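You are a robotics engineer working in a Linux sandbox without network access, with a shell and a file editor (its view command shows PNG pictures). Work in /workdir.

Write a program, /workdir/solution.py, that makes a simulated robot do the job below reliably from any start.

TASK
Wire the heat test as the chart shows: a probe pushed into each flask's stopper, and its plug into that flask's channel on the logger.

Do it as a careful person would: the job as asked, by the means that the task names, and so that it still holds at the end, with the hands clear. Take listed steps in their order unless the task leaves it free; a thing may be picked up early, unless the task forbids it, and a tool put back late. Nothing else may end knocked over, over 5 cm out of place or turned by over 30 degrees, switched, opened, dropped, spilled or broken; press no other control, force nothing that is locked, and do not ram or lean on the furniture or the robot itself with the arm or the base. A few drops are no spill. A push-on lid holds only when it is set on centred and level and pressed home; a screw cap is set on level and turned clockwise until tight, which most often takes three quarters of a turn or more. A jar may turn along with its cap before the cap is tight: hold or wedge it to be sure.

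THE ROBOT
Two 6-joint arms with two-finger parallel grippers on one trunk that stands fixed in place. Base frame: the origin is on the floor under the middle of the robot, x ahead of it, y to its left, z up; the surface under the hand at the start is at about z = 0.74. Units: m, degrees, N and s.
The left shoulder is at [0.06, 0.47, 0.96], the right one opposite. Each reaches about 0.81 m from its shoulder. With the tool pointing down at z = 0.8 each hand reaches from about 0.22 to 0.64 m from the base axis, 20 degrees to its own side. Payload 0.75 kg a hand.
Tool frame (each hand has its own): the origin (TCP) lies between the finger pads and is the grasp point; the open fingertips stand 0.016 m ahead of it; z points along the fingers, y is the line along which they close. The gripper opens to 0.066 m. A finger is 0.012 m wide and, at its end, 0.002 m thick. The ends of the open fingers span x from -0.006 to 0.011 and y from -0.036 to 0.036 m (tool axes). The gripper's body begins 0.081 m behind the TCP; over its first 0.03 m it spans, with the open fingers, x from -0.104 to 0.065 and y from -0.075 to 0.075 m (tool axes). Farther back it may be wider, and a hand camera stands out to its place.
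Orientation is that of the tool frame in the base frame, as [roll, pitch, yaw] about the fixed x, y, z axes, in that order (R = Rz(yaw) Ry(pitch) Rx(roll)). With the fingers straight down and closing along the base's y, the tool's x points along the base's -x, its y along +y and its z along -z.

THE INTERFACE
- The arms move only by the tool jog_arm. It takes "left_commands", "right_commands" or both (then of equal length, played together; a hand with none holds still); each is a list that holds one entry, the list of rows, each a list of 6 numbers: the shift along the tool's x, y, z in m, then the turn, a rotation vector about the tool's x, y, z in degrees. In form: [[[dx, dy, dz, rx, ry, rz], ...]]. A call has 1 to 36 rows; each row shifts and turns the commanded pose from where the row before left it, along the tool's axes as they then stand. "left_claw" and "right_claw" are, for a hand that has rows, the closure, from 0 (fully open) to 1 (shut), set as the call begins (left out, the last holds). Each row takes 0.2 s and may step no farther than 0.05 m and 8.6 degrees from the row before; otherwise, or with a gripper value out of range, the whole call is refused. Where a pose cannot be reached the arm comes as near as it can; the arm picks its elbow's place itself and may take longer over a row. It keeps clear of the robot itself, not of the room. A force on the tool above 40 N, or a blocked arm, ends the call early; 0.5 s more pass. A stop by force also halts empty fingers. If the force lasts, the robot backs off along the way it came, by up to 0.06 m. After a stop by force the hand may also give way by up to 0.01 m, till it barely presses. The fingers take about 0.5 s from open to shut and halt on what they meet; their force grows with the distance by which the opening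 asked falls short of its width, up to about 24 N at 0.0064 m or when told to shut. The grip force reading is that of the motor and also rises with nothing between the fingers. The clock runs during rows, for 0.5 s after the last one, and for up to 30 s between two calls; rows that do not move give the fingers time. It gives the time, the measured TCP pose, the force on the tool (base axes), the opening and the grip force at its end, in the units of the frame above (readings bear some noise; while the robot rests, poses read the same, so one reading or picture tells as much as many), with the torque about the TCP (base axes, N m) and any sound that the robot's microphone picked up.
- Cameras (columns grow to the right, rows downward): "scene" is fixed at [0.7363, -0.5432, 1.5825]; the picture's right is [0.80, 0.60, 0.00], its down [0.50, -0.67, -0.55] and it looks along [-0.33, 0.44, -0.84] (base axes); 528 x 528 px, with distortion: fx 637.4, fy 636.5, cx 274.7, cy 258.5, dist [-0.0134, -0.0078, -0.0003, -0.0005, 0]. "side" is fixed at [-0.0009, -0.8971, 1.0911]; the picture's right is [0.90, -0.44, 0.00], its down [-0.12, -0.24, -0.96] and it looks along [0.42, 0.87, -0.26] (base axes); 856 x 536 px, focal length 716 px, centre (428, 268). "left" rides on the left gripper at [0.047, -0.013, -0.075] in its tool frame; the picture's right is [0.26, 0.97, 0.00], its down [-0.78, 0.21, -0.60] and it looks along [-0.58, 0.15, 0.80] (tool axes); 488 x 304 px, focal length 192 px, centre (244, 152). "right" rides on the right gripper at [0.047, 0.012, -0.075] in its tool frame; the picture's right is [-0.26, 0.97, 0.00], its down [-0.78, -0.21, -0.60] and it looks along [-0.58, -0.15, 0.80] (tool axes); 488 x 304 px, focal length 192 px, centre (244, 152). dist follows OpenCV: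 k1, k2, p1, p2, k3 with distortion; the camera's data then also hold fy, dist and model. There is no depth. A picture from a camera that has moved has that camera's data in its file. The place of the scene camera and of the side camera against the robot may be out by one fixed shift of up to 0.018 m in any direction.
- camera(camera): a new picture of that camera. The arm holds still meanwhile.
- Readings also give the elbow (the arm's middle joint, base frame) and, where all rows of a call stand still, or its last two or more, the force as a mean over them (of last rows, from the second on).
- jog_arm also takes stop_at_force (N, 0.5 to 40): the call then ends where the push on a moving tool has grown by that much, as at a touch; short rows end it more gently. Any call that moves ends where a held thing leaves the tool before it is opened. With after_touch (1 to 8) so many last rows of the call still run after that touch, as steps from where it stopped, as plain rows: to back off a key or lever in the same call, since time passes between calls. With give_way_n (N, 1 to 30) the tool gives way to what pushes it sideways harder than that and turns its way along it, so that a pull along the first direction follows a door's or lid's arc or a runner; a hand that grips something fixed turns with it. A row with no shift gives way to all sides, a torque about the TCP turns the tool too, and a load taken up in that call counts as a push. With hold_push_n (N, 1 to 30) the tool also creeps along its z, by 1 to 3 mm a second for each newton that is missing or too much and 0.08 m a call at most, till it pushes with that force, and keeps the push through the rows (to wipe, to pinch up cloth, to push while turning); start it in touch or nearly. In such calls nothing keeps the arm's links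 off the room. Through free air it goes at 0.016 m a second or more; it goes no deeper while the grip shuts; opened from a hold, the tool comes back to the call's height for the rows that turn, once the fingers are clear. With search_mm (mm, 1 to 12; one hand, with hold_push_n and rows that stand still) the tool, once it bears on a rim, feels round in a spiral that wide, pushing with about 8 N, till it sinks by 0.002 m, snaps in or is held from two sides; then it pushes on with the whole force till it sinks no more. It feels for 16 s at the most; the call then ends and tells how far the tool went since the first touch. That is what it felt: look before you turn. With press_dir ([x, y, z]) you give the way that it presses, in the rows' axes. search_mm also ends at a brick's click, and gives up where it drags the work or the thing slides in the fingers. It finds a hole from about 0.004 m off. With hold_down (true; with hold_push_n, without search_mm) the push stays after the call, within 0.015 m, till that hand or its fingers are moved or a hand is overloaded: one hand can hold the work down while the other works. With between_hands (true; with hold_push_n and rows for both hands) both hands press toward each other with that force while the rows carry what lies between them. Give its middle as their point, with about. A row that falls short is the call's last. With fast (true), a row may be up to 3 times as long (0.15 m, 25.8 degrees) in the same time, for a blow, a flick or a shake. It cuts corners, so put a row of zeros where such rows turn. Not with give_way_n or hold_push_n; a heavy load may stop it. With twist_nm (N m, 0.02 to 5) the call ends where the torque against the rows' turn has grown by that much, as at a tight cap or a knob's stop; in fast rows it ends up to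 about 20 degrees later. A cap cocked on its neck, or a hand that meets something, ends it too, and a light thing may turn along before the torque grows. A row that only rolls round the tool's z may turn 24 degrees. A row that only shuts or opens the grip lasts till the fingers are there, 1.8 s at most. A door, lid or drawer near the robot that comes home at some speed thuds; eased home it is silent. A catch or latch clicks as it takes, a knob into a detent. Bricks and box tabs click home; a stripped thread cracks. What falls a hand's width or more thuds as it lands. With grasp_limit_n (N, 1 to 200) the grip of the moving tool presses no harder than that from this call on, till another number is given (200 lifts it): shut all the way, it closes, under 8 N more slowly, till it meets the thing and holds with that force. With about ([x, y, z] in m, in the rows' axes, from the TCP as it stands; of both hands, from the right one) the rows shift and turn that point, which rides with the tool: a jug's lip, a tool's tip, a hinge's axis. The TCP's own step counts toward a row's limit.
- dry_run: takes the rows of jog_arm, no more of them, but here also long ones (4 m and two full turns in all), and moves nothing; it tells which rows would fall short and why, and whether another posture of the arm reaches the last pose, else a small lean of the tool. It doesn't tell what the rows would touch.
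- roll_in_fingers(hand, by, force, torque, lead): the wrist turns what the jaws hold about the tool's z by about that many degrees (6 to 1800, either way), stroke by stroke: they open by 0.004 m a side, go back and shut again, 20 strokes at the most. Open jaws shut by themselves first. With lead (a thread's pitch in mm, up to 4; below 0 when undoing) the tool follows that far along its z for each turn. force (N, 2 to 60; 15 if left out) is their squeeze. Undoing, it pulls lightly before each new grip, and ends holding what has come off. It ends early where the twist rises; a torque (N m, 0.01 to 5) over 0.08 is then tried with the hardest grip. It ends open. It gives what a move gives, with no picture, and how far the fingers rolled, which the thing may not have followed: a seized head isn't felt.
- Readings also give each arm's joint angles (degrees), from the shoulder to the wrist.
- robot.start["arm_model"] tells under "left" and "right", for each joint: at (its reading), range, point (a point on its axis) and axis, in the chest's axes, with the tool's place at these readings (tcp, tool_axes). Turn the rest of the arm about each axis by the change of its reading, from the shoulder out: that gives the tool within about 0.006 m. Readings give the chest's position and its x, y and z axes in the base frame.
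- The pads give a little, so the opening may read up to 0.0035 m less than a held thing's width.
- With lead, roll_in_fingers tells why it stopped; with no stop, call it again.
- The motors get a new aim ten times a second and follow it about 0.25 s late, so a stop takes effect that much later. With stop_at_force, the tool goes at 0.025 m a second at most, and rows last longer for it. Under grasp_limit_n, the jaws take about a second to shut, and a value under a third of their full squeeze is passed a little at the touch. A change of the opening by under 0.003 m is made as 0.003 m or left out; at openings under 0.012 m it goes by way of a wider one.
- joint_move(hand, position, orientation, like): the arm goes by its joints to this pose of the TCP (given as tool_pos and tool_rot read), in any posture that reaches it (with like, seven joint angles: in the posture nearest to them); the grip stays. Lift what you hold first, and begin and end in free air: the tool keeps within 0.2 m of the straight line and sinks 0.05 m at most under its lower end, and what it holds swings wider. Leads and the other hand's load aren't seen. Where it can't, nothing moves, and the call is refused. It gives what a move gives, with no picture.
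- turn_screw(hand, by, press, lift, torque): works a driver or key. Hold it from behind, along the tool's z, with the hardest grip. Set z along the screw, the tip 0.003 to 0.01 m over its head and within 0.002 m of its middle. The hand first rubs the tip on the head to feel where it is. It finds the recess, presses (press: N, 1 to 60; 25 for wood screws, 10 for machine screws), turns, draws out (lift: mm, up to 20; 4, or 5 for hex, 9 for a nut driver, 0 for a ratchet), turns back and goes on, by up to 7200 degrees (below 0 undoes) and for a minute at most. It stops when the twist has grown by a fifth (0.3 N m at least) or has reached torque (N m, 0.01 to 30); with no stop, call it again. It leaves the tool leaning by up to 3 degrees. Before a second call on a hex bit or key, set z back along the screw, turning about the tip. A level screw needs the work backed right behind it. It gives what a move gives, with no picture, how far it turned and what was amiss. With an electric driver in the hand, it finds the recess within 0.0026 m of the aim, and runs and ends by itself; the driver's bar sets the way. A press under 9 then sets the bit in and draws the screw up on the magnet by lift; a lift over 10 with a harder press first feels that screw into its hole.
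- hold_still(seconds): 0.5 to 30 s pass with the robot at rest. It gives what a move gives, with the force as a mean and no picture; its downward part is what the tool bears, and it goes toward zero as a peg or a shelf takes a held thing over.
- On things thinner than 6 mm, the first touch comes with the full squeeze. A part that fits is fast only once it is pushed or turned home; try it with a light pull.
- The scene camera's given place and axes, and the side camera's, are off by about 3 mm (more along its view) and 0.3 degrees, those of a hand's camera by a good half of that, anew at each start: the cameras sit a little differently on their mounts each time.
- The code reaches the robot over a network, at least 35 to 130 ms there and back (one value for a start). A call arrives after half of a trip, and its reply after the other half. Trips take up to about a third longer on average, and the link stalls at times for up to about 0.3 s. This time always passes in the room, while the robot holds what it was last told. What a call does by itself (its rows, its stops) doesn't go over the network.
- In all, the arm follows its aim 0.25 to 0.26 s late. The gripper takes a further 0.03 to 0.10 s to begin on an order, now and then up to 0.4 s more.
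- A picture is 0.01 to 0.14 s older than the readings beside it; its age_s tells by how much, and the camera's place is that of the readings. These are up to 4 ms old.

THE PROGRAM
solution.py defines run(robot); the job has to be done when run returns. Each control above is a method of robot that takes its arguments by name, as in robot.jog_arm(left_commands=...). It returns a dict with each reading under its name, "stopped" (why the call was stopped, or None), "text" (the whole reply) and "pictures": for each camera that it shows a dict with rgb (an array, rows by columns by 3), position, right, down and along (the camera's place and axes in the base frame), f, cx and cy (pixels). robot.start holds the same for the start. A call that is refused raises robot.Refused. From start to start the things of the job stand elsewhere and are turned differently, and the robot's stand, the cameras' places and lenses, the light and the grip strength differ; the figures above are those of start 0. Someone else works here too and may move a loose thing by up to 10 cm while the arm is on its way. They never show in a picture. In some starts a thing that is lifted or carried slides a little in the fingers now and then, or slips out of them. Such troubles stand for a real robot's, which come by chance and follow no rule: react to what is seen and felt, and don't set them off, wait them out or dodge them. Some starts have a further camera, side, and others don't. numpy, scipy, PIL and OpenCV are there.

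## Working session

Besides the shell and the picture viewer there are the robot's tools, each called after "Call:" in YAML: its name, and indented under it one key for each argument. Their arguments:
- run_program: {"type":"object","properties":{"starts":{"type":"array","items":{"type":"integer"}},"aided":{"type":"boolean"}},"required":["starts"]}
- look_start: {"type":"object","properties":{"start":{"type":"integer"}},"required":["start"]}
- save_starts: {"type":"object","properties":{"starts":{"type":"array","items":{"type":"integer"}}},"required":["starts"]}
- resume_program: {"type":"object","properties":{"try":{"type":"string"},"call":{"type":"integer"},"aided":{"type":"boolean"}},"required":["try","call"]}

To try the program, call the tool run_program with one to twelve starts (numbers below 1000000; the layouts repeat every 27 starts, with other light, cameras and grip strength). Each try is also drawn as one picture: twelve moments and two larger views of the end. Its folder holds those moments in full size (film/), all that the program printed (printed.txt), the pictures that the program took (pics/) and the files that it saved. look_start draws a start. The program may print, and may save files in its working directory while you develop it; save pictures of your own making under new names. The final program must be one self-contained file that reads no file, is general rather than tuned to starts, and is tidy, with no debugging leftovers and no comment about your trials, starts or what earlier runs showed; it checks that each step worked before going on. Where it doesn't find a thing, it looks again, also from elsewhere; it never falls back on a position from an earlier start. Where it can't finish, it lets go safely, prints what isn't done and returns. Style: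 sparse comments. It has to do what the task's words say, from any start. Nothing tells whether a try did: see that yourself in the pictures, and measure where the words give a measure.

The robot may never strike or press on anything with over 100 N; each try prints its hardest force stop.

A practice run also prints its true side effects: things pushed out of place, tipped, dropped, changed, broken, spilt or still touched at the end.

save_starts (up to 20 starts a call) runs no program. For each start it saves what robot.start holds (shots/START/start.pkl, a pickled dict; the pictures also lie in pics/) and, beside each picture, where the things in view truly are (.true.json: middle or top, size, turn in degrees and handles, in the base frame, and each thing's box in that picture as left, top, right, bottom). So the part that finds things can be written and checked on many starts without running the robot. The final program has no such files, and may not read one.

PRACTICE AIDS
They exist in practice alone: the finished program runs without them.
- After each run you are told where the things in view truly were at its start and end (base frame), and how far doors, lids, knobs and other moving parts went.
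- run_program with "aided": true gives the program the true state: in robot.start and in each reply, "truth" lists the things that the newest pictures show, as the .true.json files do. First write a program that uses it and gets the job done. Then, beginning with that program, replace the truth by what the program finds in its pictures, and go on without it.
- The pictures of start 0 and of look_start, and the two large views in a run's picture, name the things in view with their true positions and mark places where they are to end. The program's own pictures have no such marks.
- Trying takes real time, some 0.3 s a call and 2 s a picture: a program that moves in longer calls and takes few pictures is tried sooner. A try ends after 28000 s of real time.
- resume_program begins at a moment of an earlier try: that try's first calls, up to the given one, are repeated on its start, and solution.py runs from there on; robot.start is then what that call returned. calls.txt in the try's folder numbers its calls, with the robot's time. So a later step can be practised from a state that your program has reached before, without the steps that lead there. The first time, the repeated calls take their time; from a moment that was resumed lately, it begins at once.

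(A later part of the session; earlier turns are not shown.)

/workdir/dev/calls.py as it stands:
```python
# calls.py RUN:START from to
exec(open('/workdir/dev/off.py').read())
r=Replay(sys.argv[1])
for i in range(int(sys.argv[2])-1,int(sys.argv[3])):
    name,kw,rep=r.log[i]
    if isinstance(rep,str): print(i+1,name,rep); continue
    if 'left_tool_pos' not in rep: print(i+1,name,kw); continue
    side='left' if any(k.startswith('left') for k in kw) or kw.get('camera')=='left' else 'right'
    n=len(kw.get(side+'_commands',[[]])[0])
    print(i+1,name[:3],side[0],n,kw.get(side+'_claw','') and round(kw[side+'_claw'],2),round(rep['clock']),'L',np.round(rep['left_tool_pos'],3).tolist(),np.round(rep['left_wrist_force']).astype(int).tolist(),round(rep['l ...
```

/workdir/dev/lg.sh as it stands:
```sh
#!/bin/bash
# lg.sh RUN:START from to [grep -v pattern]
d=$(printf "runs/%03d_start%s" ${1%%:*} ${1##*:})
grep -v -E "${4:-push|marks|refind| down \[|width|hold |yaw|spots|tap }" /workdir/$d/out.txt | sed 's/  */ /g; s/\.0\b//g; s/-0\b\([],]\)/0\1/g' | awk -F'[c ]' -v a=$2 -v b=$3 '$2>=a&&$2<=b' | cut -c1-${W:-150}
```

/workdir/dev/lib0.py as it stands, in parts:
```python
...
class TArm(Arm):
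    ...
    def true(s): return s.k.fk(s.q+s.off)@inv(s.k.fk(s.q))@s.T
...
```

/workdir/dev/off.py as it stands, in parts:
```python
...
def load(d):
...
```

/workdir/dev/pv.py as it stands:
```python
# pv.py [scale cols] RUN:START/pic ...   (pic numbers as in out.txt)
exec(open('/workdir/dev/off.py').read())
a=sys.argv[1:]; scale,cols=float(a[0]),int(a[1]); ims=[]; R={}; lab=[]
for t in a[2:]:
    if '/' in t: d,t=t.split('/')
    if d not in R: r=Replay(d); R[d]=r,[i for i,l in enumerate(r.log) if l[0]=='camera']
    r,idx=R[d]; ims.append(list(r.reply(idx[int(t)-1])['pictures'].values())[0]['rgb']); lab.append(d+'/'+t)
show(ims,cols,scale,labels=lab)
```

View /workdir/runs/033_start57/film.png

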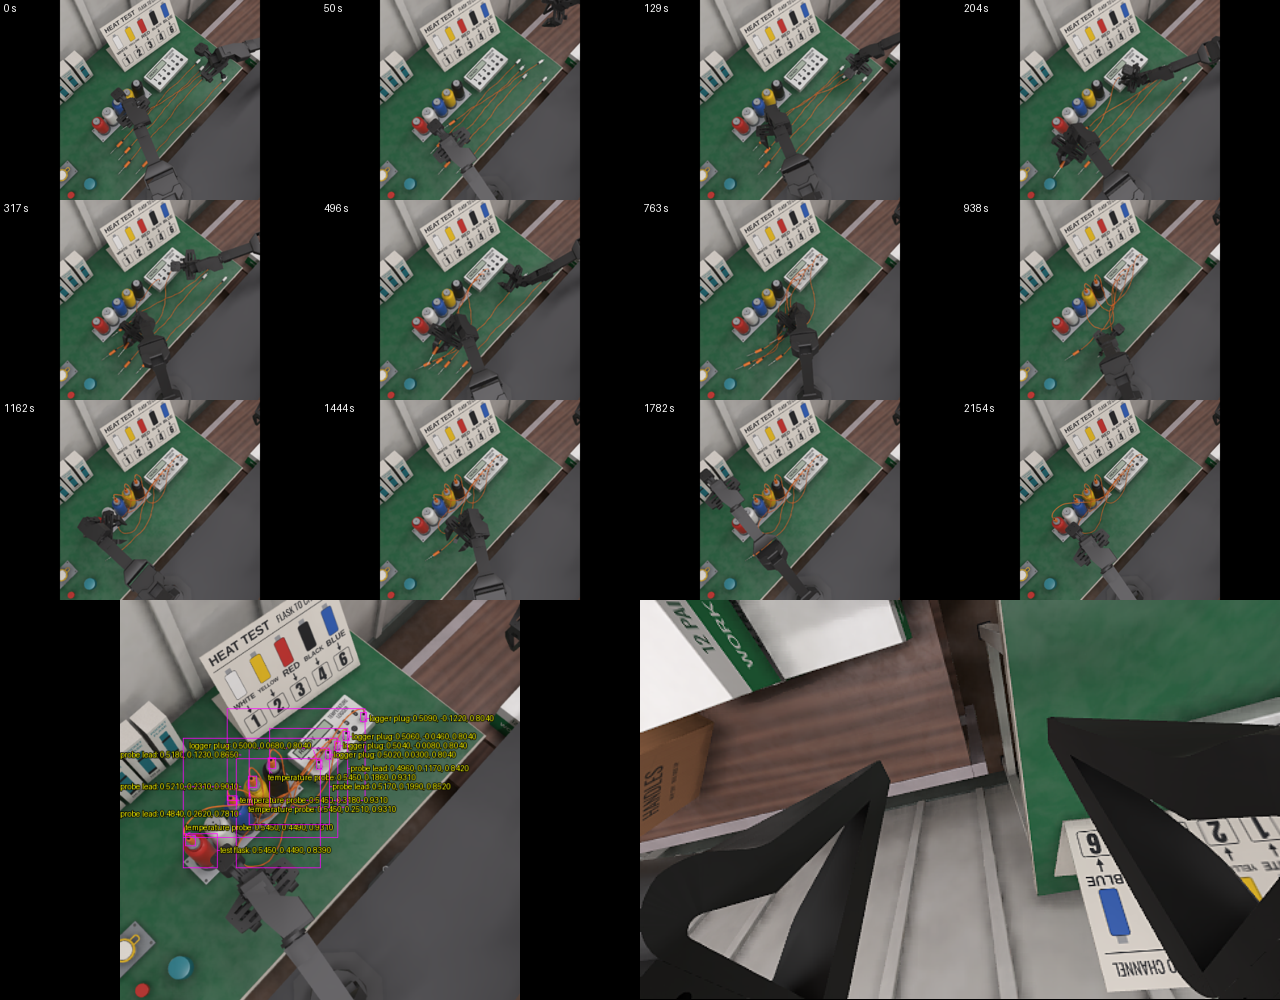

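```bash
cd /workdir && python3 dev/pv.py 0.8 3 33:57/116 117 118 119 120 123 124 125 126 && python3 dev/calls.py 33:57 643 662 | cut -c1-90
```

```text
643 camera {'camera': 'left'}
644 jog l 4 0.59 838 L [0.392, 0.479, 0.959] [0, -1, 1] 26.6 R [0.294, -0.416, 1.079] [0, 
645 jog l 22  844 L [0.374, 0.507, 0.905] [4, -1, -2] 26.6 R [0.294, -0.416, 1.079] [0, 0,
646 jog l 3  845 L [0.375, 0.506, 0.812] [2, -1, 1] 26.6 R [0.294, -0.416, 1.079] [0, 1, 0
647 camera {'camera': 'left'}
648 jog l 3  846 L [0.377, 0.504, 0.786] [2, -1, 2] 26.6 R [0.294, -0.416, 1.079] [0, 0, 0
649 camera {'camera': 'left'}
650 jog l 2  848 L [0.378, 0.504, 0.769] [-3, 0, 2] 26.6 R [0.294, -0.416, 1.079] [0, 0, 0
651 jog l 1  849 L [0.379, 0.504, 0.766] [-3, 1, 3] 26.6 R [0.294, -0.416, 1.079] [0, 0, 0
652 jog l 2  850 L [0.38, 0.505, 0.764] [0, 0, 3] 26.6 R [0.294, -0.416, 1.079] [0, 0, 0] 
653 jog l 4 1.0 851 L [0.38, 0.506, 0.763] [1, 0, 2] 13.0 R [0.294, -0.416, 1.079] [0, 0, 
654 jog l 3  852 L [0.38, 0.505, 0.784] [3, -2, -4] 12.8 R [0.294, -0.416, 1.079] [1, 0, 0
655 jog l 3  854 L [0.38, 0.505, 0.817] [3, -1, -5] 12.8 R [0.294, -0.416, 1.079] [0, 0, -
656 camera {'camera': 'left'}
657 jog l 23  859 L [0.447, 0.174, 1.055] [0, 0, -4] 12.8 R [0.294, -0.416, 1.079] [0, 0, 
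658 jog l 4  861 L [0.499, 0.233, 1.04] [4, -5, 0] 12.8 R [0.294, -0.416, 1.079] [0, 0, 0]
659 jog l 1  861 L [0.498, 0.231, 1.041] [0, -2, -4] 12.8 R [0.294, -0.416, 1.079] [0, 0, 
660 camera {'camera': 'left'}
661 jog l 3  863 L [0.504, 0.25, 1.035] [4, -5, 1] 12.8 R [0.294, -0.416, 1.079] [-1, 0, -
662 camera {'camera': 'left'}
```

View /workdir/v/a.png

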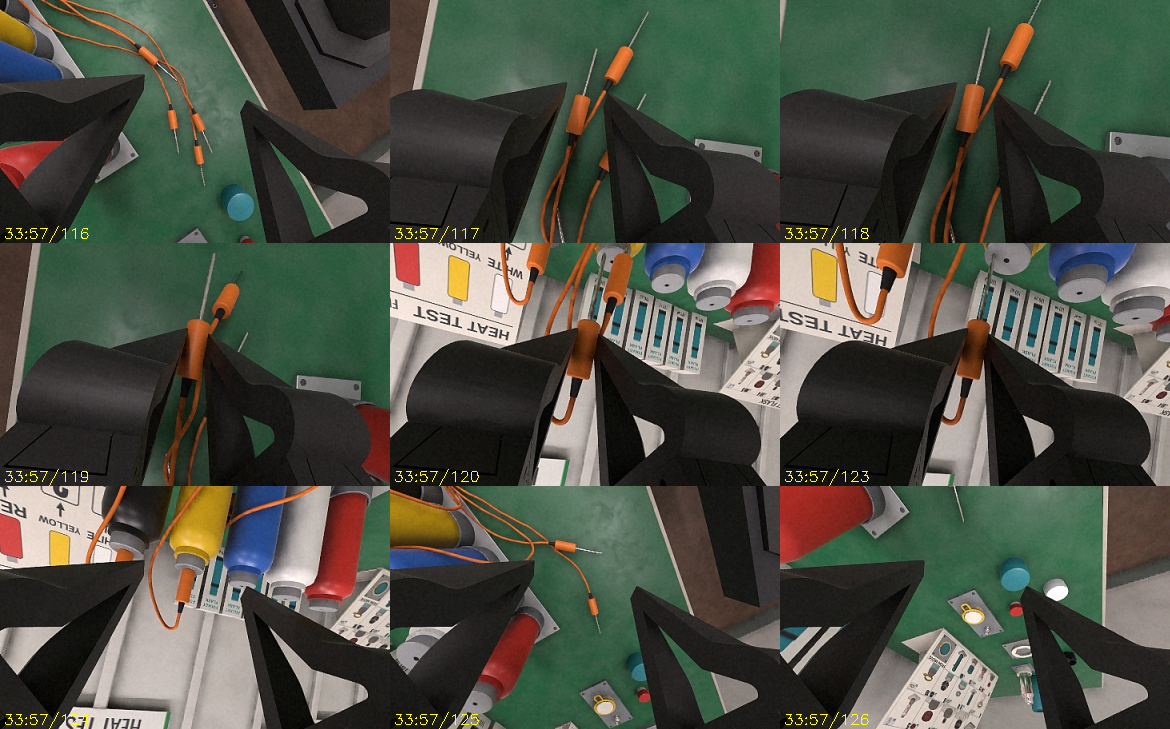

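```bash
cd /workdir && X='push|chamfer|tap|aim|marks|pin |hold \[|refind|down \[|width|spots|mouth|carry|yaw|hold out|tip moved|logger|cannot be'; dev/lg.sh 33:61 56 1200 "$X" | awk '!/scan probe 19|scan probe 2[0-9]/' | awk '{k=$0; sub(/^\[[^]]*\]/,"",k); if(!(k in s)){print}; s[k]=1}' | head -90
```

```text
[c56 p26] calibration 5650 2804 0.175930307305807 
[c56 p26] [[ 0.2741 -0.0785 -0.221 -1.7447 -0.8876 2.3852 0.0035 0.0208 0.0547 -0.7226 -0.9359 0.625 -0.0283 0.0216 0.0456]
[c56 p26] socket row 0.48489553
[c56 p26] holes [0.178, 0.176, 0.174, 0.151, 0.127, 0.081, 0.074, 0.072]
[c56 p26] chart [0.98 0.98 0.97 0.99 0.97] 0.22 0.34
[c56 p26] table 0.7421218492060775 wiring [[0, 1, 2, 3, 5], [3, 1, 4, 0, 2]] [[[0.229, 0.378], [0.267, 0.448], [0.314, 0.433], [0.373, 0.407], [0.359,
[c58 p27] scan probe 1 looks; {0: [0, 0], 1: [0, 0], 2: [-1, 0], 3: [0, 0], 4: [0, -1]} 5
[c62 p29] scan plug 1 looks; {0: [1, -5], 1: [0, -7], 2: [1, -4], 3: [1, -3], 4: [0, -4]} 5
[c62 p29] plans 18 8
[c62 p29] == grasp plug 0 [ 0.3477 -0.244 ] [-0.07 -1. ] [43. 0. 0.]
[c75 p32] scan probe 1 looks; {0: [0, 0], 1: [0, 0], 2: [0, 0], 3: [1, -29], 4: [0, 0]} 5
[c75 p32] partner {0: 3}
[c79 p34] scan probe 1 looks; {0: [0, 0], 1: [0, 0], 2: [0, 0], 3: [0, 0], 4: [0, 0]} 5
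[c79 p34] == grasp probe 3 [0.3736 0.3774] [0.04 1. ] [43. 0. 0.]
[c148 p41] seat True 0.8
[c148 p41] lay probe 3 [0.36 0.5 ] [0.26 0.97] 0.48
[c158 p42] scan probe 1 looks; {0: [-1, 0], 1: [-1, 0], 2: [2, -1], 3: [-2, 2], 4: [-3, 0]} 5
[c162 p44] scan plug 1 looks; {1: [0, -1], 2: [0, -1], 3: [0, 0], 4: [0, 0]} 4
[c162 p44] plans 4 6
[c162 p44] == grasp plug 1 [ 0.2842 -0.3371] [-0.19 -0.98] [43. 0. 0.]
[c175 p47] scan probe 1 looks; {0: [1, 0], 1: [1, 0], 2: [-13, -22], 3: [1, 0], 4: [-2, -29]} 5
[c178 p48] scan probe 1 looks; {0: [0, 0], 1: [0, 0], 2: [-21, -35], 3: [-3, 2], 4: [-5, -37]} 5
[c181 p49] scan probe 1 looks; {0: [0, 0], 1: [0, 0], 2: [0, -1], 3: [0, 0], 4: [-2, -15]} 5
[c181 p49] partner {0: 3, 1: 4}
[c185 p51] == grasp probe 4 [0.3484 0.2028] [0.19 0.98] [43. 0. 0.]
[c254 p58] lay probe 4 [0.32 0.38] [0. 1.] 0.41
[c265 p59] scan probe 1 looks; {0: [0, 0], 1: [0, 0], 2: [-5, -9], 3: [0, 1], 4: [-3, 3]} 5
[c274 p63] scan plug 3 looks; {2: None, 3: [0, 1], 4: [0, 1]} 2
[c274 p63] plans 7 10
[c274 p63] == grasp plug 3 [ 0.2635 -0.1752] [-0.03 -1. ] [43. 0. 0.]
[c292 p66] scan probe 1 looks; {0: [0, 0], 1: [1, -29], 2: [-1, 0], 3: [0, 0], 4: [-1, 1]} 5
[c292 p66] partner {0: 3, 1: 4, 3: 1}
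[c296 p68] == grasp probe 1 [0.2679 0.4182] [0.08 1. ] [0. 0. 0.]
[c362 p75] seat True 1
[c362 p75] lay probe 1 [0.36 0.38] [0.5 0.87] 0.43
[c376 p77] scan probe 2 looks; {0: [-1, 0], 1: [-11, 1], 2: [61, -31], 3: [0, 1], 4: [-2, 4]} 5
[c385 p81] scan plug 3 looks; {2: None, 4: [0, -1]} 1
[c385 p81] plans None 37
[c385 p81] == grasp plug 4 [ 0.2188 -0.2717] [-0.04 -1. ] [20. 20. 0.]
[c395 p83] lay plug 4 [ 0.32 -0.32] [ 0. -1.] True
[c410 p86] scan plug 3 looks; {2: None, 4: [3, 0]} 1
[c410 p86] == grasp plug 4 [ 0.3226 -0.3203] [-0.03 -1. ] [43. 0. 0.]
[c424 p90] scan probe 2 looks; {0: [1, -84], 1: [0, 0], 2: [1, 0], 3: [0, 0], 4: [0, 0]} 5
[c427 p91] scan probe 1 looks; {0: [6, -27], 1: [-1, 1], 2: [0, 1], 3: [0, 1], 4: [0, 1]} 5
[c427 p91] partner {0: 3, 1: 4, 3: 1, 4: 0}
[c431 p93] scan probe 1 looks; {0: [0, -1], 1: [0, -1], 2: [0, -1], 3: [0, -1], 4: [0, -1]} 5
[c431 p93] == grasp probe 0 [0.2347 0.2661] [-0.21 0.98] [43. -8. 6.]
[c491 p100] lay probe 0 [0.26 0.36] [-0.26 0.97] 0.49
[c502 p101] scan probe 1 looks; {0: [-2, 8], 1: [0, 1], 2: [6, -15], 3: [0, 0], 4: [0, 0]} 6
[c511 p105] scan plug 3 looks; {2: None} 0
[c521 p110] scan plug 5 looks; {2: [107, 285]} 1
[c521 p110] plans None None
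[c523 p111] scan probe 1 looks; {0: [0, 1], 1: [0, 1], 2: [1, 0], 3: [1, 1], 4: [0, 1]} 5
[c527 p113] scan plug 1 looks; {2: [0, 0]} 1
[c566 p132] plans 18 18
[c566 p132] == grasp probe 0 [0.2578 0.3679] [0.02 1. ] [43. 0. 6.]
[c640 p140] seat True 3.5
[c656 p141] seat True 3.8
[c659 p142] scan probe 1 looks; {1: [0, 1], 2: [0, 1], 3: [0, 0], 4: [0, 1]} 4
[c659 p142] plans 10 6
[c659 p142] == grasp probe 4 [0.3136 0.3885] [0.63 0.78] [43. 0. 6.]
[c720 p150] seat True 0.5
[c730 p155] scan probe 5 looks; {1: None, 2: [76, -19], 3: [0, 0]} 2
[c730 p155] plans 4 9
[c730 p155] == grasp probe 3 [0.3559 0.5074] [0.67 0.74] [43. 0. 0.]
[c848 p186] Trying again with the probe for socket 3: a probe was not found.
[c1021 p257] scan probe 5 looks; {1: [95, -254], 2: [0, 0]} 2
[c1021 p257] plans None 64
[c1021 p257] == grasp probe 1 [0.4447 0.128 ] [ 0.06 -1. ] [ 0. -35. 0.]
[c1026 p258] Trying again with the probe for socket 3: a probe is not where it was.
[c1131 p300] scan probe 17 looks; {1: [34, 6], 2: [0, -1]} 2
[c1174 p318] scan probe 18 looks; {1: [-36, 71], 2: [0, 0]} 2
[c1174 p318] plans None 57
[c1174 p318] == grasp probe 1 [0.4428 0.2053] [0.21 0.98] [20. 35. 0.]
[c1187 p320] Trying again with the probe for socket 3: the fingers did not close on a probe alone.
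[c1191 p320] Not done: the plug for socket 6, the probe for socket 3.
```

View /workdir/runs/033_start61/film.png

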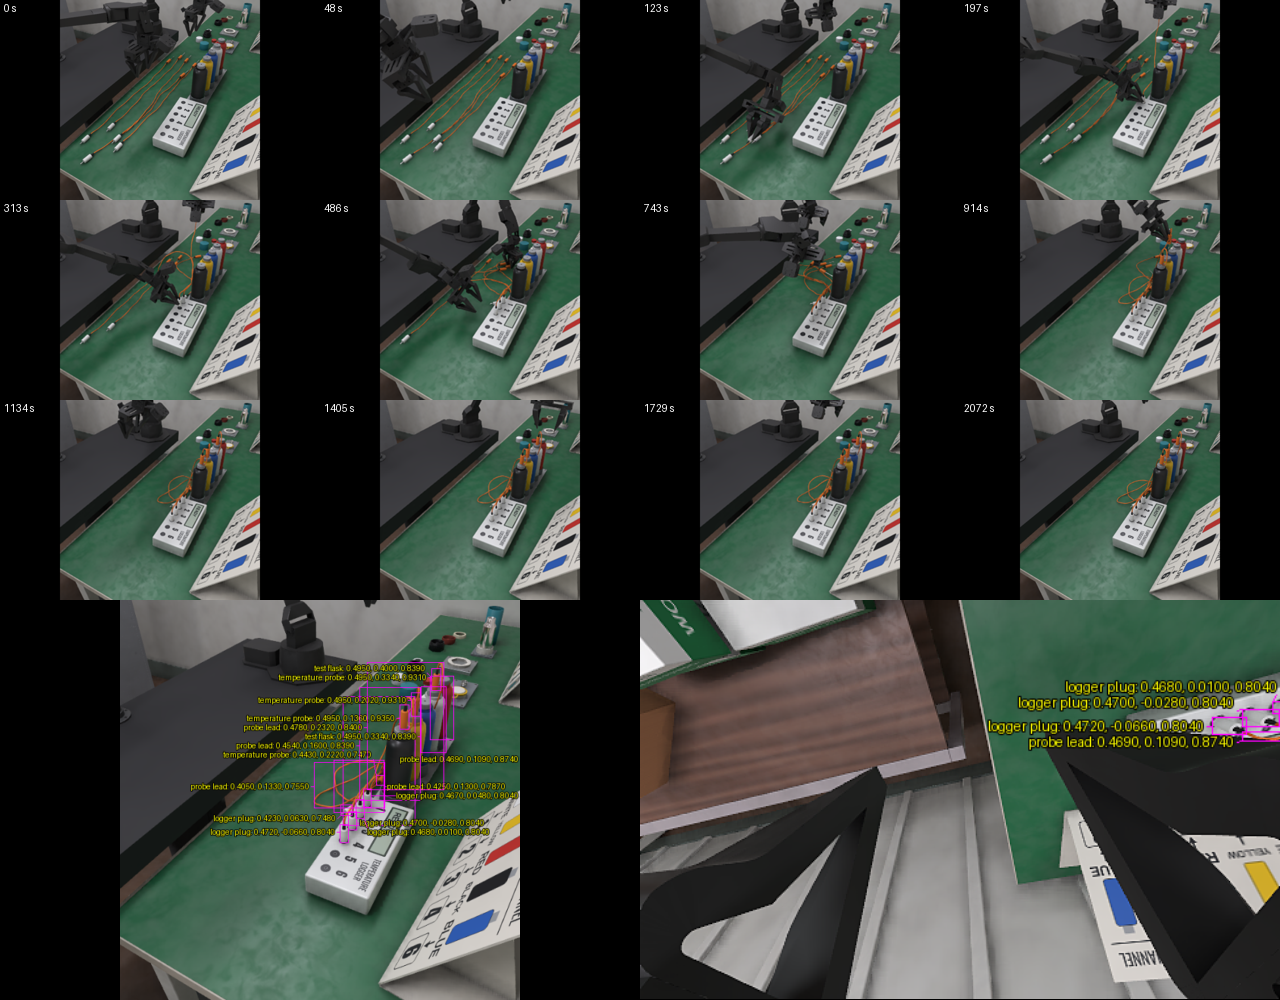

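```bash
cd /workdir && python3 dev/pv.py 0.85 3 33:61/29 44 46 47 49 52 59 61 111
```

```text
(no output)
```

View /workdir/v/a.png

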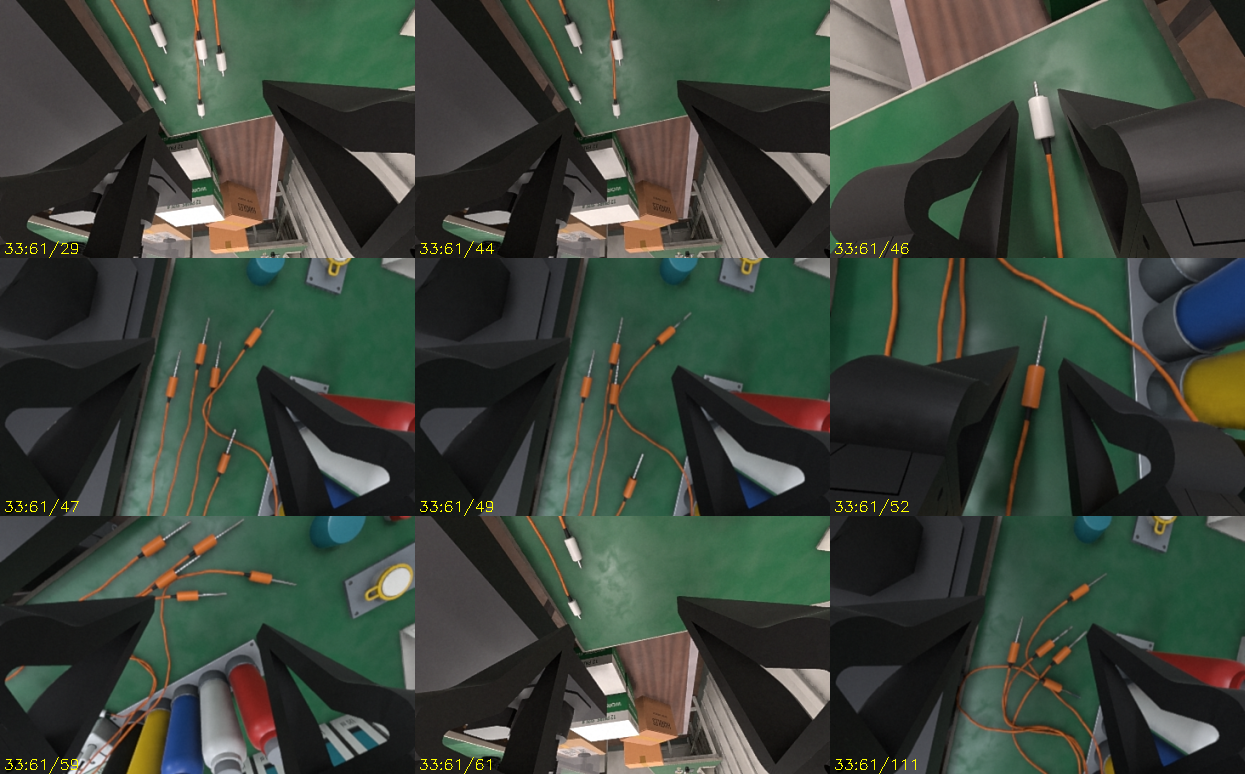

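```bash
cd /workdir && ls shots | tr '\n' ' '; ls shots/7 shots/7/pics; python3 - <<'EOF'
import json,glob,numpy as np
def seg(p,a,b):
    t=np.clip((p-a)@(b-a)/((b-a)@(b-a)),0,1); return np.linalg.norm(p-a-t*(b-a))
for s in range(27):
    fs=glob.glob(f'/workdir/shots/{s}/**/*scene*.true.json',recursive=True)
    if not fs: print(s,'none'); continue
    d=json.load(open(fs[0]))
    if s==0: print(str(d)[:600])
    things=d if isinstance(d,list) else d.get('things',d)
    P=[t for t in things if 'temperature probe' in t['name']]; Q=[t for t in things if 'plug' in t['name']]
    key='middle'
    P=np.array([t[key][:2] for t in P]); Q=np.array([t[key][:2] for t in Q])
    if len(P)!=5 or len(Q)!=5: print(s,'seen',len(P),len(Q)); continue
    out=[]
    for i in range(5):
        for j in range(5):
            if i==j: continue
            for nm,E in(('probe',P),('plug',Q)):
                dd=seg(E[i],P[j],Q[j])
                if dd<0.022: out.append(f'{nm}{i}~lead{j}:{dd*1e3:.0f}')
    print(s,out)
EOF
```

```text
0 1 10 11 12 13 14 15 16 17 18 19 2 20 21 22 23 24 25 26 3 4 5 6 7 8 9 shots/7:
pics
start.pkl

shots/7/pics:
000_left.json
000_left.png
000_left.true.json
000_right.json
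000_right.png
000_right.true.json
000_scene.json
000_scene.png
000_scene.true.json
000_side.json
000_side.png
000_side.true.json
{'time_s': 0.0, 'things': [{'name': 'probe lead', 'centre': [0.274, -0.087, 0.743], 'corners': [[0.28, -0.384, 0.747], [0.262, 0.21, 0.747], [0.262, 0.21, 0.747], [0.28, -0.384, 0.747]], 'top_z': 0.747, 'box': [92, 105, 315, 340]}, {'name': 'temperature probe', 'centre': [0.261, 0.257, 0.747], 'size': [0.015, 0.015, 0.098], 'yaw': 2.0, 'tilt': 90, 'foot_top_z': [0.737, 0.757], 'box': [314, 76, 342, 105]}, {'name': 'logger plug', 'centre': [0.28, -0.41, 0.747], 'size': [0.015, 0.015, 0.056], 'yaw': -178.0, 'tilt': 90, 'foot_top_z': [0.737, 0.757], 'box': [64, 338, 94, 368]}, {'name': 'probe leaTraceback (most recent call last):
  File "<stdin>", line 12, in <module>
KeyError: 'middle'
```

```bash
cd /workdir && cat > dev/t41.py <<'EOF'
import json,glob,numpy as np
def seg(p,a,b):
    t=np.clip((p-a)@(b-a)/((b-a)@(b-a)),0,1); return np.linalg.norm(p-a-t*(b-a))
for s in range(27):
    P=[];Q=[]
    for f in glob.glob(f'/workdir/shots/{s}/pics/*.true.json'):
        for t in json.load(open(f))['things']:
            if t['name']=='probe lead':
                c=np.array(t['corners'])[:,:2]; a,b=c[c[:,1].argmax()],c[c[:,1].argmin()]
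                if not any(np.allclose(a,p) for p in P): P.append(a);Q.append(b)
    o=np.argsort([p[0] for p in P]); P=np.array(P)[o];Q=np.array(Q)[o]; out=[]
    n=len(P)
    for i in range(n):
        u=(P[i]-Q[i])/np.linalg.norm(P[i]-Q[i])
        for j in range(n):
            if i==j: continue
            for nm,e in(('probe',P[i]+0.02*u),('plug',Q[i]-0.018*u)):
                dd=seg(e,P[j],Q[j])
                if dd<0.022: out.append(f'{nm}{i}~lead{j}:{dd*1e3:.0f}')
            if i<j and min(seg(P[i]+t*(Q[i]-P[i]),P[j],Q[j]) for t in np.linspace(0,1,200))<0.002: out.append(f'X{i}{j}')
    print(s,n,out)
EOF
python3 dev/t41.py
```

```text
0 5 ['plug3~lead4:11']
1 5 ['plug2~lead3:16', 'X23']
2 5 ['plug1~lead2:13', 'X12']
3 5 ['plug1~lead4:19', 'X24', 'X34']
4 5 ['plug2~lead3:11']
5 5 ['plug0~lead1:14']
6 5 ['plug3~lead4:13']
7 5 ['plug2~lead3:21', 'X23', 'probe3~lead4:11']
8 5 []
9 5 []
10 5 []
11 5 []
12 5 []
13 5 []
14 5 ['probe1~lead2:9', 'X34']
15 5 []
16 5 []
17 5 []
18 5 []
19 5 ['plug3~lead4:18']
20 5 ['plug3~lead4:17']
21 5 []
22 5 ['plug1~lead0:10', 'plug3~lead4:17', 'X34', 'probe4~lead3:12']
23 5 []
24 5 []
25 5 ['plug0~lead1:9', 'probe3~lead4:13']
26 5 ['plug1~lead3:20', 'X23']
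```

```bash
cd /workdir && for r in 33:55 33:56 33:57; do echo == $r; dev/lg.sh $r 56 720 'zzzz' | grep -E 'scan|partner|grasp plug|Trying|lay ' | sed 's/\[0, 0\]/./g; s/\[[-]*[01], [-]*[01]\]/./g; s/ looks//' | grep -v -E 'scan (probe|plug) 1; \{([0-9]: \.,? ?)*\}' | head -36 | cut -c1-120; done
```

```text
== 33:55
[c64 p30] scan plug 2; {0: [-1, -6], 1: [-1, -5], 2: [-1, -5], 3: [-1, -2], 4: [0, -3]} 5
[c64 p30] == grasp plug 4 [ 0.4285 -0.2381] [-0.08 -1. ] [ 43. -21. 6.]
[c76 p33] scan probe 1; {0: ., 1: ., 2: ., 3: ., 4: [-1, -27]} 5
[c76 p33] partner {4: 4}
[c143 p42] lay probe 4 [0.4 0.44] [0.26 0.97] 0.5
[c154 p43] scan probe 1; {0: ., 1: ., 2: ., 3: ., 4: [5, 4]} 5
[c159 p45] scan plug 1; {0: [0, 3], 1: [0, 3], 2: [0, 3], 3: [0, -2]} 4
[c159 p45] == grasp plug 3 [ 0.3219 -0.3995] [-0.13 -0.99] [43. 0. 0.]
[c172 p48] scan probe 1; {0: ., 1: ., 2: ., 3: [-5, -28], 4: .} 5
[c172 p48] partner {4: 4, 3: 3}
[c242 p57] lay probe 3 [0.4 0.32] [0.26 0.97] 0.42
[c255 p59] scan probe 2; {0: ., 1: ., 2: [2, 0], 3: [-2, 1], 4: [-71, 5]} 5
[c260 p61] == grasp plug 2 [ 0.3498 -0.2841] [-0.03 -1. ] [43. 0. 0.]
[c272 p64] scan probe 1; {0: ., 1: ., 2: [0, -26], 3: ., 4: .} 5
[c272 p64] partner {4: 4, 3: 3, 2: 2}
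[c331 p73] lay probe 2 [0.36 0.34] [0.26 0.97] 0.48
[c380 p93] scan probe 20; {0: ., 1: [-2, 0], 2: ., 3: [11, 34], 4: None} 4
[c385 p95] == grasp plug 1 [ 0.3091 -0.271 ] [-0.01 -1. ] [43. 0. 0.]
[c404 p101] scan probe 4; {0: ., 1: [-11, -25], 2: None, 3: [2, 1], 4: None} 3
[c404 p101] partner {4: 4, 3: 3, 2: 2, 1: 1}
[c414 p106] scan probe 4; {0: ., 1: ., 2: None, 3: ., 4: None} 3
[c474 p113] lay probe 1 [0.3 0.32] [0. 1.] 0.52
[c486 p115] scan probe 2; {0: [-2, -1], 1: [-5, 0], 2: [10, 9], 3: ., 4: [24, -78]} 5
[c491 p117] == grasp plug 0 [ 0.2714 -0.3093] [ 0.02 -1. ] [43. 0. 0.]
[c501 p119] partner {4: 4, 3: 3, 2: 2, 1: 1, 0: 0}
[c505 p121] scan probe 1; {0: [-1, -9], 1: ., 2: ., 3: ., 4: .} 5
[c584 p129] lay probe 0 [0.4 0.26] [0.5 0.87] 0.51
[c595 p130] scan probe 1; {0: [-5, 3], 1: [-2, 2], 2: ., 3: ., 4: [-20, 21]} 5
[c689 p140] scan probe 1; {0: [15, 21], 2: [-2, 5], 3: [-15, 8], 4: .} 4
== 33:56
[c62 p29] == grasp plug 4 [ 0.5091 -0.2862] [ 0.08 -1. ] [20. 0. 0.]
[c71 p31] lay plug 4 [ 0.46 -0.34] [ 0.5 -0.87] True
[c84 p32] == grasp plug 4 [ 0.4597 -0.3405] [ 0.38 -0.92] [43. 0. 6.]
[c100 p36] scan probe 2; {0: ., 1: ., 2: ., 3: ., 4: [-32, -70]} 5
[c105 p38] scan probe 2; {0: ., 1: ., 2: ., 3: ., 4: [47, -22]} 5
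[c105 p38] partner {4: 4}
[c181 p47] lay probe 4 [0.36 0.46] [0. 1.] 0.5
[c195 p48] scan probe 1; {0: ., 1: ., 2: [1, -2], 3: [2, -1], 4: [-9, 5]} 5
[c199 p50] == grasp plug 1 [ 0.3814 -0.2353] [-0.02 -1. ] [43. 0. 0.]
[c212 p53] scan probe 1; {0: ., 1: ., 2: ., 3: [0, -27], 4: .} 5
[c212 p53] partner {4: 4, 1: 3}
[c279 p62] lay probe 3 [0.38 0.42] [0.26 0.97] 0.5
[c306 p72] scan probe 10; {0: ., 1: [2, 1], 2: ., 3: [-2, 2], 4: [11, 1]} 5
[c310 p74] == grasp plug 2 [ 0.3417 -0.1963] [ 0.32 -0.95] [43. 0. 0.]
[c333 p82] scan probe 6; {0: ., 1: ., 2: [1, -29], 3: ., 4: .} 5
[c333 p82] partner {4: 4, 1: 3, 2: 2}
[c341 p86] scan probe 3; {0: ., 1: None, 2: [0, -3], 3: ., 4: .} 4
[c399 p93] lay probe 2 [0.32 0.38] [0. 1.] 0.52
[c456 p115] scan probe 22; {0: ., 1: None, 2: [-6, -1], 3: [-4, 2], 4: .} 4
[c460 p117] == grasp plug 0 [ 0.3107 -0.3647] [-0.06 -1. ] [43. 0. 0.]
[c517 p141] scan probe 22; {0: ., 1: None, 2: [-2, -6], 3: ., 4: [-2, -8]} 4
[c524 p144] scan probe 3; {0: ., 1: [-5, -48], 2: [2, -9], 3: ., 4: [0, -10]} 5
[c541 p152] scan probe 8; {0: ., 1: [2, -34], 2: [1, -4], 3: [-3, -1], 4: .} 5
[c541 p152] partner {4: 4, 1: 3, 2: 2, 0: 1}
[c549 p156] scan probe 3; {0: ., 1: [2, 1], 2: ., 3: ., 4: None} 4
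[c552 p157] Trying again with the plug for socket 4: a probe is not where it was.
[c552 p157] lay plug 0 [ 0.32 -0.36] [ 0. -1.] True
[c608 p179] scan probe 22; {0: ., 1: [-1, 3], 2: [-1, 2], 3: [1, -2], 4: None} 4
[c613 p181] scan plug 1; {0: [-2, -5], 3: .} 2
[c613 p181] == grasp plug 0 [ 0.3181 -0.3653] [-0.55 -0.84] [43. 0. 0.]
[c629 p186] scan probe 2; {0: ., 1: [0, -3], 2: ., 3: [-1, 2], 4: [2, 0]} 5
[c692 p193] lay probe 1 [0.36 0.2 ] [0. 1.] 0.38
[c702 p194] scan probe 1; {0: ., 1: [-1, 21], 2: [-2, 3], 3: ., 4: [-4, 0]} 5
[c707 p196] == grasp plug 3 [ 0.2753 -0.2673] [ 0.02 -1. ] [43. 0. 0.]
[c716 p198] partner {4: 4, 1: 3, 2: 2, 0: 1, 3: 0}
[c720 p200] scan probe 1; {0: [2, -7], 1: ., 2: ., 3: ., 4: .} 5
== 33:57
[c62 p29] == grasp plug 3 [ 0.4447 -0.2021] [ 0.01 -1. ] [0. 0. 0.]
[c72 p31] lay plug 3 [ 0.32 -0.2 ] [ 0. -1.] True
[c84 p32] scan plug 1; {0: ., 1: ., 2: ., 3: [-3, 0], 4: .} 5
[c84 p32] == grasp plug 3 [ 0.3172 -0.2001] [-0.08 -1. ] [43. 0. 0.]
[c97 p35] scan probe 1; {0: ., 1: ., 2: ., 3: ., 4: [2, -41]} 5
[c97 p35] partner {3: 4}
[c169 p44] lay probe 4 [0.42 0.5 ] [0. 1.] 0.45
[c181 p46] scan probe 2; {0: ., 1: ., 2: [18, 60], 3: ., 4: [2, 0]} 5
[c187 p49] scan plug 2; {0: [19, 63], 1: ., 2: ., 4: .} 4
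[c187 p49] == grasp plug 1 [ 0.4007 -0.1826] [ 0.02 -1. ] [43. 0. 0.]
[c200 p52] scan probe 1; {0: ., 1: [-12, -26], 2: ., 3: ., 4: [-2, 0]} 5
[c200 p52] partner {3: 4, 1: 1}
[c270 p61] lay probe 1 [0.38 0.5 ] [0. 1.] 0.5
[c284 p63] scan probe 2; {0: ., 1: [-2, 4], 2: ., 3: ., 4: [-9, 60]} 5
[c288 p65] == grasp plug 0 [ 0.3643 -0.2287] [-0.14 -0.99] [43. 0. 0.]
[c301 p68] scan probe 1; {0: ., 1: ., 2: [-3, -20], 3: ., 4: .} 5
[c301 p68] partner {3: 4, 1: 1, 0: 2}
[c370 p77] lay probe 2 [0.42 0.46] [0.5 0.87] 0.49
[c381 p78] scan probe 1; {0: ., 1: ., 2: [0, 2], 3: ., 4: .} 5
[c386 p80] scan plug 1; {2: [1, -2], 4: [1, -2]} 2
[c386 p80] == grasp plug 4 [ 0.3565 -0.1573] [ 0.02 -1. ] [43. 0. 0.]
[c398 p83] scan probe 1; {0: ., 1: ., 2: ., 3: [3, -27], 4: .} 5
[c398 p83] partner {3: 4, 1: 1, 0: 2, 4: 3}
[c464 p92] lay probe 3 [0.32 0.42] [0. 1.] 0.51
[c474 p93] scan probe 1; {0: ., 1: ., 2: [-2, 4], 3: [-5, 6], 4: .} 5
[c478 p95] scan plug 1; {2: [0, 2]} 1
[c478 p95] == grasp plug 2 [ 0.2615 -0.2187] [ 0. -1.] [43. 0. -6.]
[c489 p97] partner {3: 4, 1: 1, 0: 2, 4: 3, 2: 0}
[c493 p99] scan probe 1; {0: [1, -10], 1: ., 2: ., 3: ., 4: .} 5
[c567 p106] lay probe 0 [0.38 0.34] [0. 1.] 0.49
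[c578 p107] scan probe 1; {0: [-1, 4], 1: ., 2: [0, 6], 3: ., 4: .} 5
[c643 p116] scan probe 1; {0: [14, 7], 1: ., 2: ., 4: .} 4
[c711 p127] scan probe 3; {0: [14, 12], 2: [3, 15], 4: None} 2
```

```bash
cd /workdir && for r in 33:55 33:58 33:61; do echo == $r; dev/lg.sh $r 560 1100 'zzzz' | grep -E 'seat|grasp probe|Trying|lay |Going' | head -24| cut -c1-130; done
```

```text
== 33:55
[c568 p128] seat False 6.2
[c584 p129] seat True 0.8
[c584 p129] lay probe 0 [0.4 0.26] [0.5 0.87] 0.51
[c595 p130] == grasp probe 1 [0.2929 0.3218] [-0.07 1. ] [43. 0. 0.]
[c668 p138] seat True 3.8
[c687 p139] seat True 3.8
[c689 p140] == grasp probe 3 [0.3946 0.3628] [0.61 0.79] [43. 0. -6.]
[c835 p152] seat True 0.5
[c837 p153] == grasp probe 0 [0.4125 0.2894] [-0.46 0.89] [0. 0. 0.]
[c849 p155] lay probe 0 [0.32 0.24] [0. 1.] 0.51
[c863 p156] == grasp probe 0 [0.3114 0.2473] [-0.74 0.67] [43. 0. 0.]
[c873 p158] Trying again with the probe for socket 6: a probe has slipped out.
[c878 p159] == grasp probe 0 [0.3096 0.2528] [-0.77 0.63] [43. 0. 0.]
[c943 p167] seat True 0.3
[c949 p170] == grasp probe 4 [0.4774 0.2218] [ 0.82 -0.58] [43. 0. -6.]
[c1024 p178] seat True 0.8
[c1026 p179] == grasp probe 2 [0.3879 0.3021] [0.7 0.72] [43. 0. 0.]
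[c1088 p187] seat True 0
== 33:58
[c566 p105] seat True 1
[c566 p105] lay probe 0 [0.36 0.3 ] [0. 1.] 0.49
[c577 p106] == grasp probe 2 [0.319 0.3445] [-0.03 1. ] [43. 0. 0.]
[c644 p114] seat True 0.3
[c646 p115] == grasp probe 1 [0.4394 0.3453] [1. 0.01] [43. 0. 0.]
[c709 p123] seat True 0.3
[c713 p125] == grasp probe 0 [0.4355 0.1898] [-0.2 -0.98] [ 43. -21. 6.]
[c724 p127] Trying again with the probe for socket 6: a probe has slipped out.
[c729 p128] == grasp probe 0 [0.443 0.194] [-0.14 -0.99] [-20. -10. 0.]
[c732 p129] Trying again with the probe for socket 6: a probe is not where it was.
[c736 p130] == grasp probe 0 [0.4438 0.1934] [-0.08 -1. ] [ 40. -15. 6.]
[c755 p133] Trying again with the probe for socket 6: the left arm was stopped (stopped in row 4 (left hand): the held thing left 
[c755 p133] Going on although a probe has slipped out.
[c763 p136] == grasp probe 0 [0.4339 0.1927] [-0.5 -0.86] [-20. 0. 0.]
[c776 p138] lay probe 0 [0.38 0.24] [0. 1.] 0.43
[c791 p140] == grasp probe 0 [0.3709 0.2594] [-0.6 0.8] [43. 0. -6.]
[c859 p148] seat True 3.5
[c878 p149] seat True 3.5
[c882 p151] == grasp probe 4 [0.4663 0.2317] [-0.66 0.75] [-20. 20. 0.]
[c885 p152] Trying again with the probe for socket 1: a probe is not where it was.
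[c889 p153] == grasp probe 4 [0.4617 0.2337] [-0.6 0.8] [ 0. 28. 0.]
[c895 p155] Trying again with the probe for socket 1: a probe is not where it was.
[c901 p156] == grasp probe 4 [0.4564 0.2371] [-0.59 0.81] [ 0. 20. -12.]
[c914 p158] lay probe 4 [0.32 0.32] [-0.5 0.87] 0.34
== 33:61
[c563 p131] Trying again with the plug for socket 6: a plug lies where it cannot be gripped.
[c566 p132] == grasp probe 0 [0.2578 0.3679] [0.02 1. ] [43. 0. 6.]
[c640 p140] seat True 3.5
[c656 p141] seat True 3.8
[c659 p142] == grasp probe 4 [0.3136 0.3885] [0.63 0.78] [43. 0. 6.]
[c720 p150] seat True 0.5
[c730 p155] == grasp probe 3 [0.3559 0.5074] [0.67 0.74] [43. 0. 0.]
[c792 p163] seat True 0.8
[c848 p186] Trying again with the probe for socket 3: a probe was not found.
[c902 p208] Trying again with the probe for socket 3: a probe was not found.
[c956 p230] Trying again with the probe for socket 3: a probe was not found.
[c1011 p252] Trying again with the probe for socket 3: a probe was not found.
[c1021 p257] == grasp probe 1 [0.4447 0.128 ] [ 0.06 -1. ] [ 0. -35. 0.]
[c1026 p258] Trying again with the probe for socket 3: a probe is not where it was.
[c1088 p283] Trying again with the probe for socket 3: a probe was not found.
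```

```bash
cd /workdir && python3 dev/pv.py 0.85 3 33:55/133 134 138 33:58/143 144 148 33:61/135 136 140
```

```text
(no output)
```

View /workdir/v/a.png

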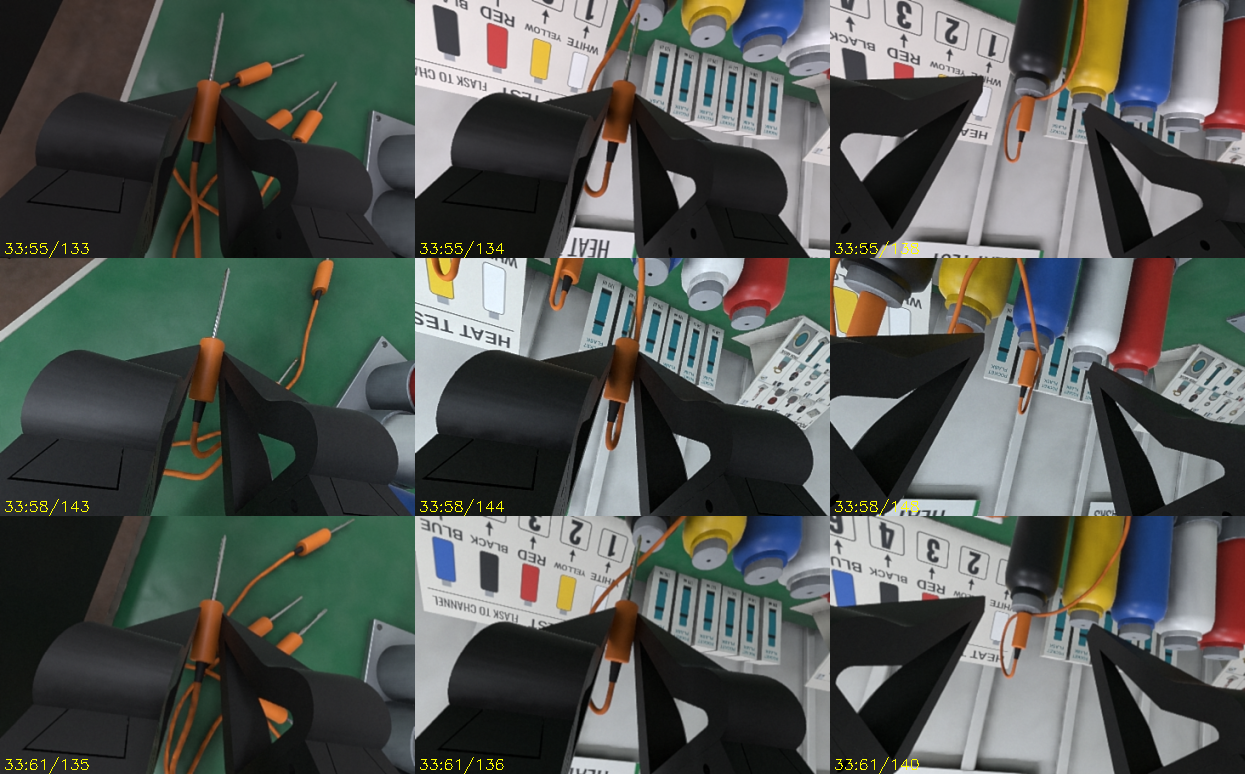

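```bash
cd /workdir && for d in dev/src_ctx4 dev/src_ctx5; do echo "== $d"; ls $d; grep -n -A22 "def wire" $d/*job*.py | cut -c1-150 | head -40; done; ls runs | tr '\n' ' '
```

```text
== dev/src_ctx4
a_geom.py
b_arm.py
c_shot.py
d_find.py
d_read.py
e_room.py
f_grasp.py
g_fit.py
h_loose.py
i_job.py
205:    def wire(self):
206-        for socket, _ in self.wiring:
207-            self.persist(f'the plug for socket {socket + 1}', self.plug_in, socket)
208-        self.room.park(self.right)
209-        for socket, flask in sorted(self.wiring, key=lambda pair: pair[1]):
210-            if socket in self.plugged:
211-                self.persist(f'the probe for socket {socket + 1}', self.probe_in, socket, flask)
212-        self.room.park(self.left)
213-
214-
215-def run(robot):
216-    job = Job(robot)
217-    job.survey()
218-    job.wire()
219-    print('Not done: ' + ', '.join(job.undone) + '.' if job.undone else 'All leads are wired as the chart shows.')
== dev/src_ctx5
a_geom.py
b_arm.py
c_shot.py
d_find.py
d_read.py
e_room.py
f_grasp.py
g_fit.py
h_loose.py
i_job.py
217:    def wire(self):
218-        for socket, _ in self.wiring:
219-            self.persist(f'the plug for socket {socket + 1}', self.plug_in, socket)
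220-        attempt(self.room.park, self.right)
221-        for socket, flask in sorted(self.wiring, key=lambda pair: pair[1]):
222-            if socket in self.plugged:
223-                self.persist(f'the probe for socket {socket + 1}', self.probe_in, socket, flask)
224-        attempt(self.room.park, self.left)
225-
226-
227-def run(robot):
228-    job = Job(robot)
229-    job.survey()
230-    job.wire()
231-    print('Not done: ' + ', '.join(job.undone) + '.' if job.undone else 'All leads are wired as the chart shows.')
003_start0 004_start0 005_start21 006_start21 007_start21 008_start21 009_start0 009_start10 009_start20 009_start3 010_start21 011_start15 012_start15 013_start15 014_start15 015_start15 016_start15 017_start15 018_start15 019_start15 020_start0 020_start10 020_start20 020_start3 021_start20 022_start10 022_start20 022_start3 022_start7 023_start1 023_start11 023_start2 023_start3 023_start4 023_start5 023_start6 023_start7 023_start8 023_start9 024_start1 024_start5 024_start7 025_start2 025_start23 025_start5 025_start7 026_start5 027_start5 028_start5 029_start5 030_start5 031_start39 031_start40 031_start41 031_start43 032_start44 032_start45 032_start46 032_start48 032_start49 032_start51 032_start52 032_start53 033_start54 033_start55 033_start56 033_start57 033_start58 033_start60 033_start61 033_start62 
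```

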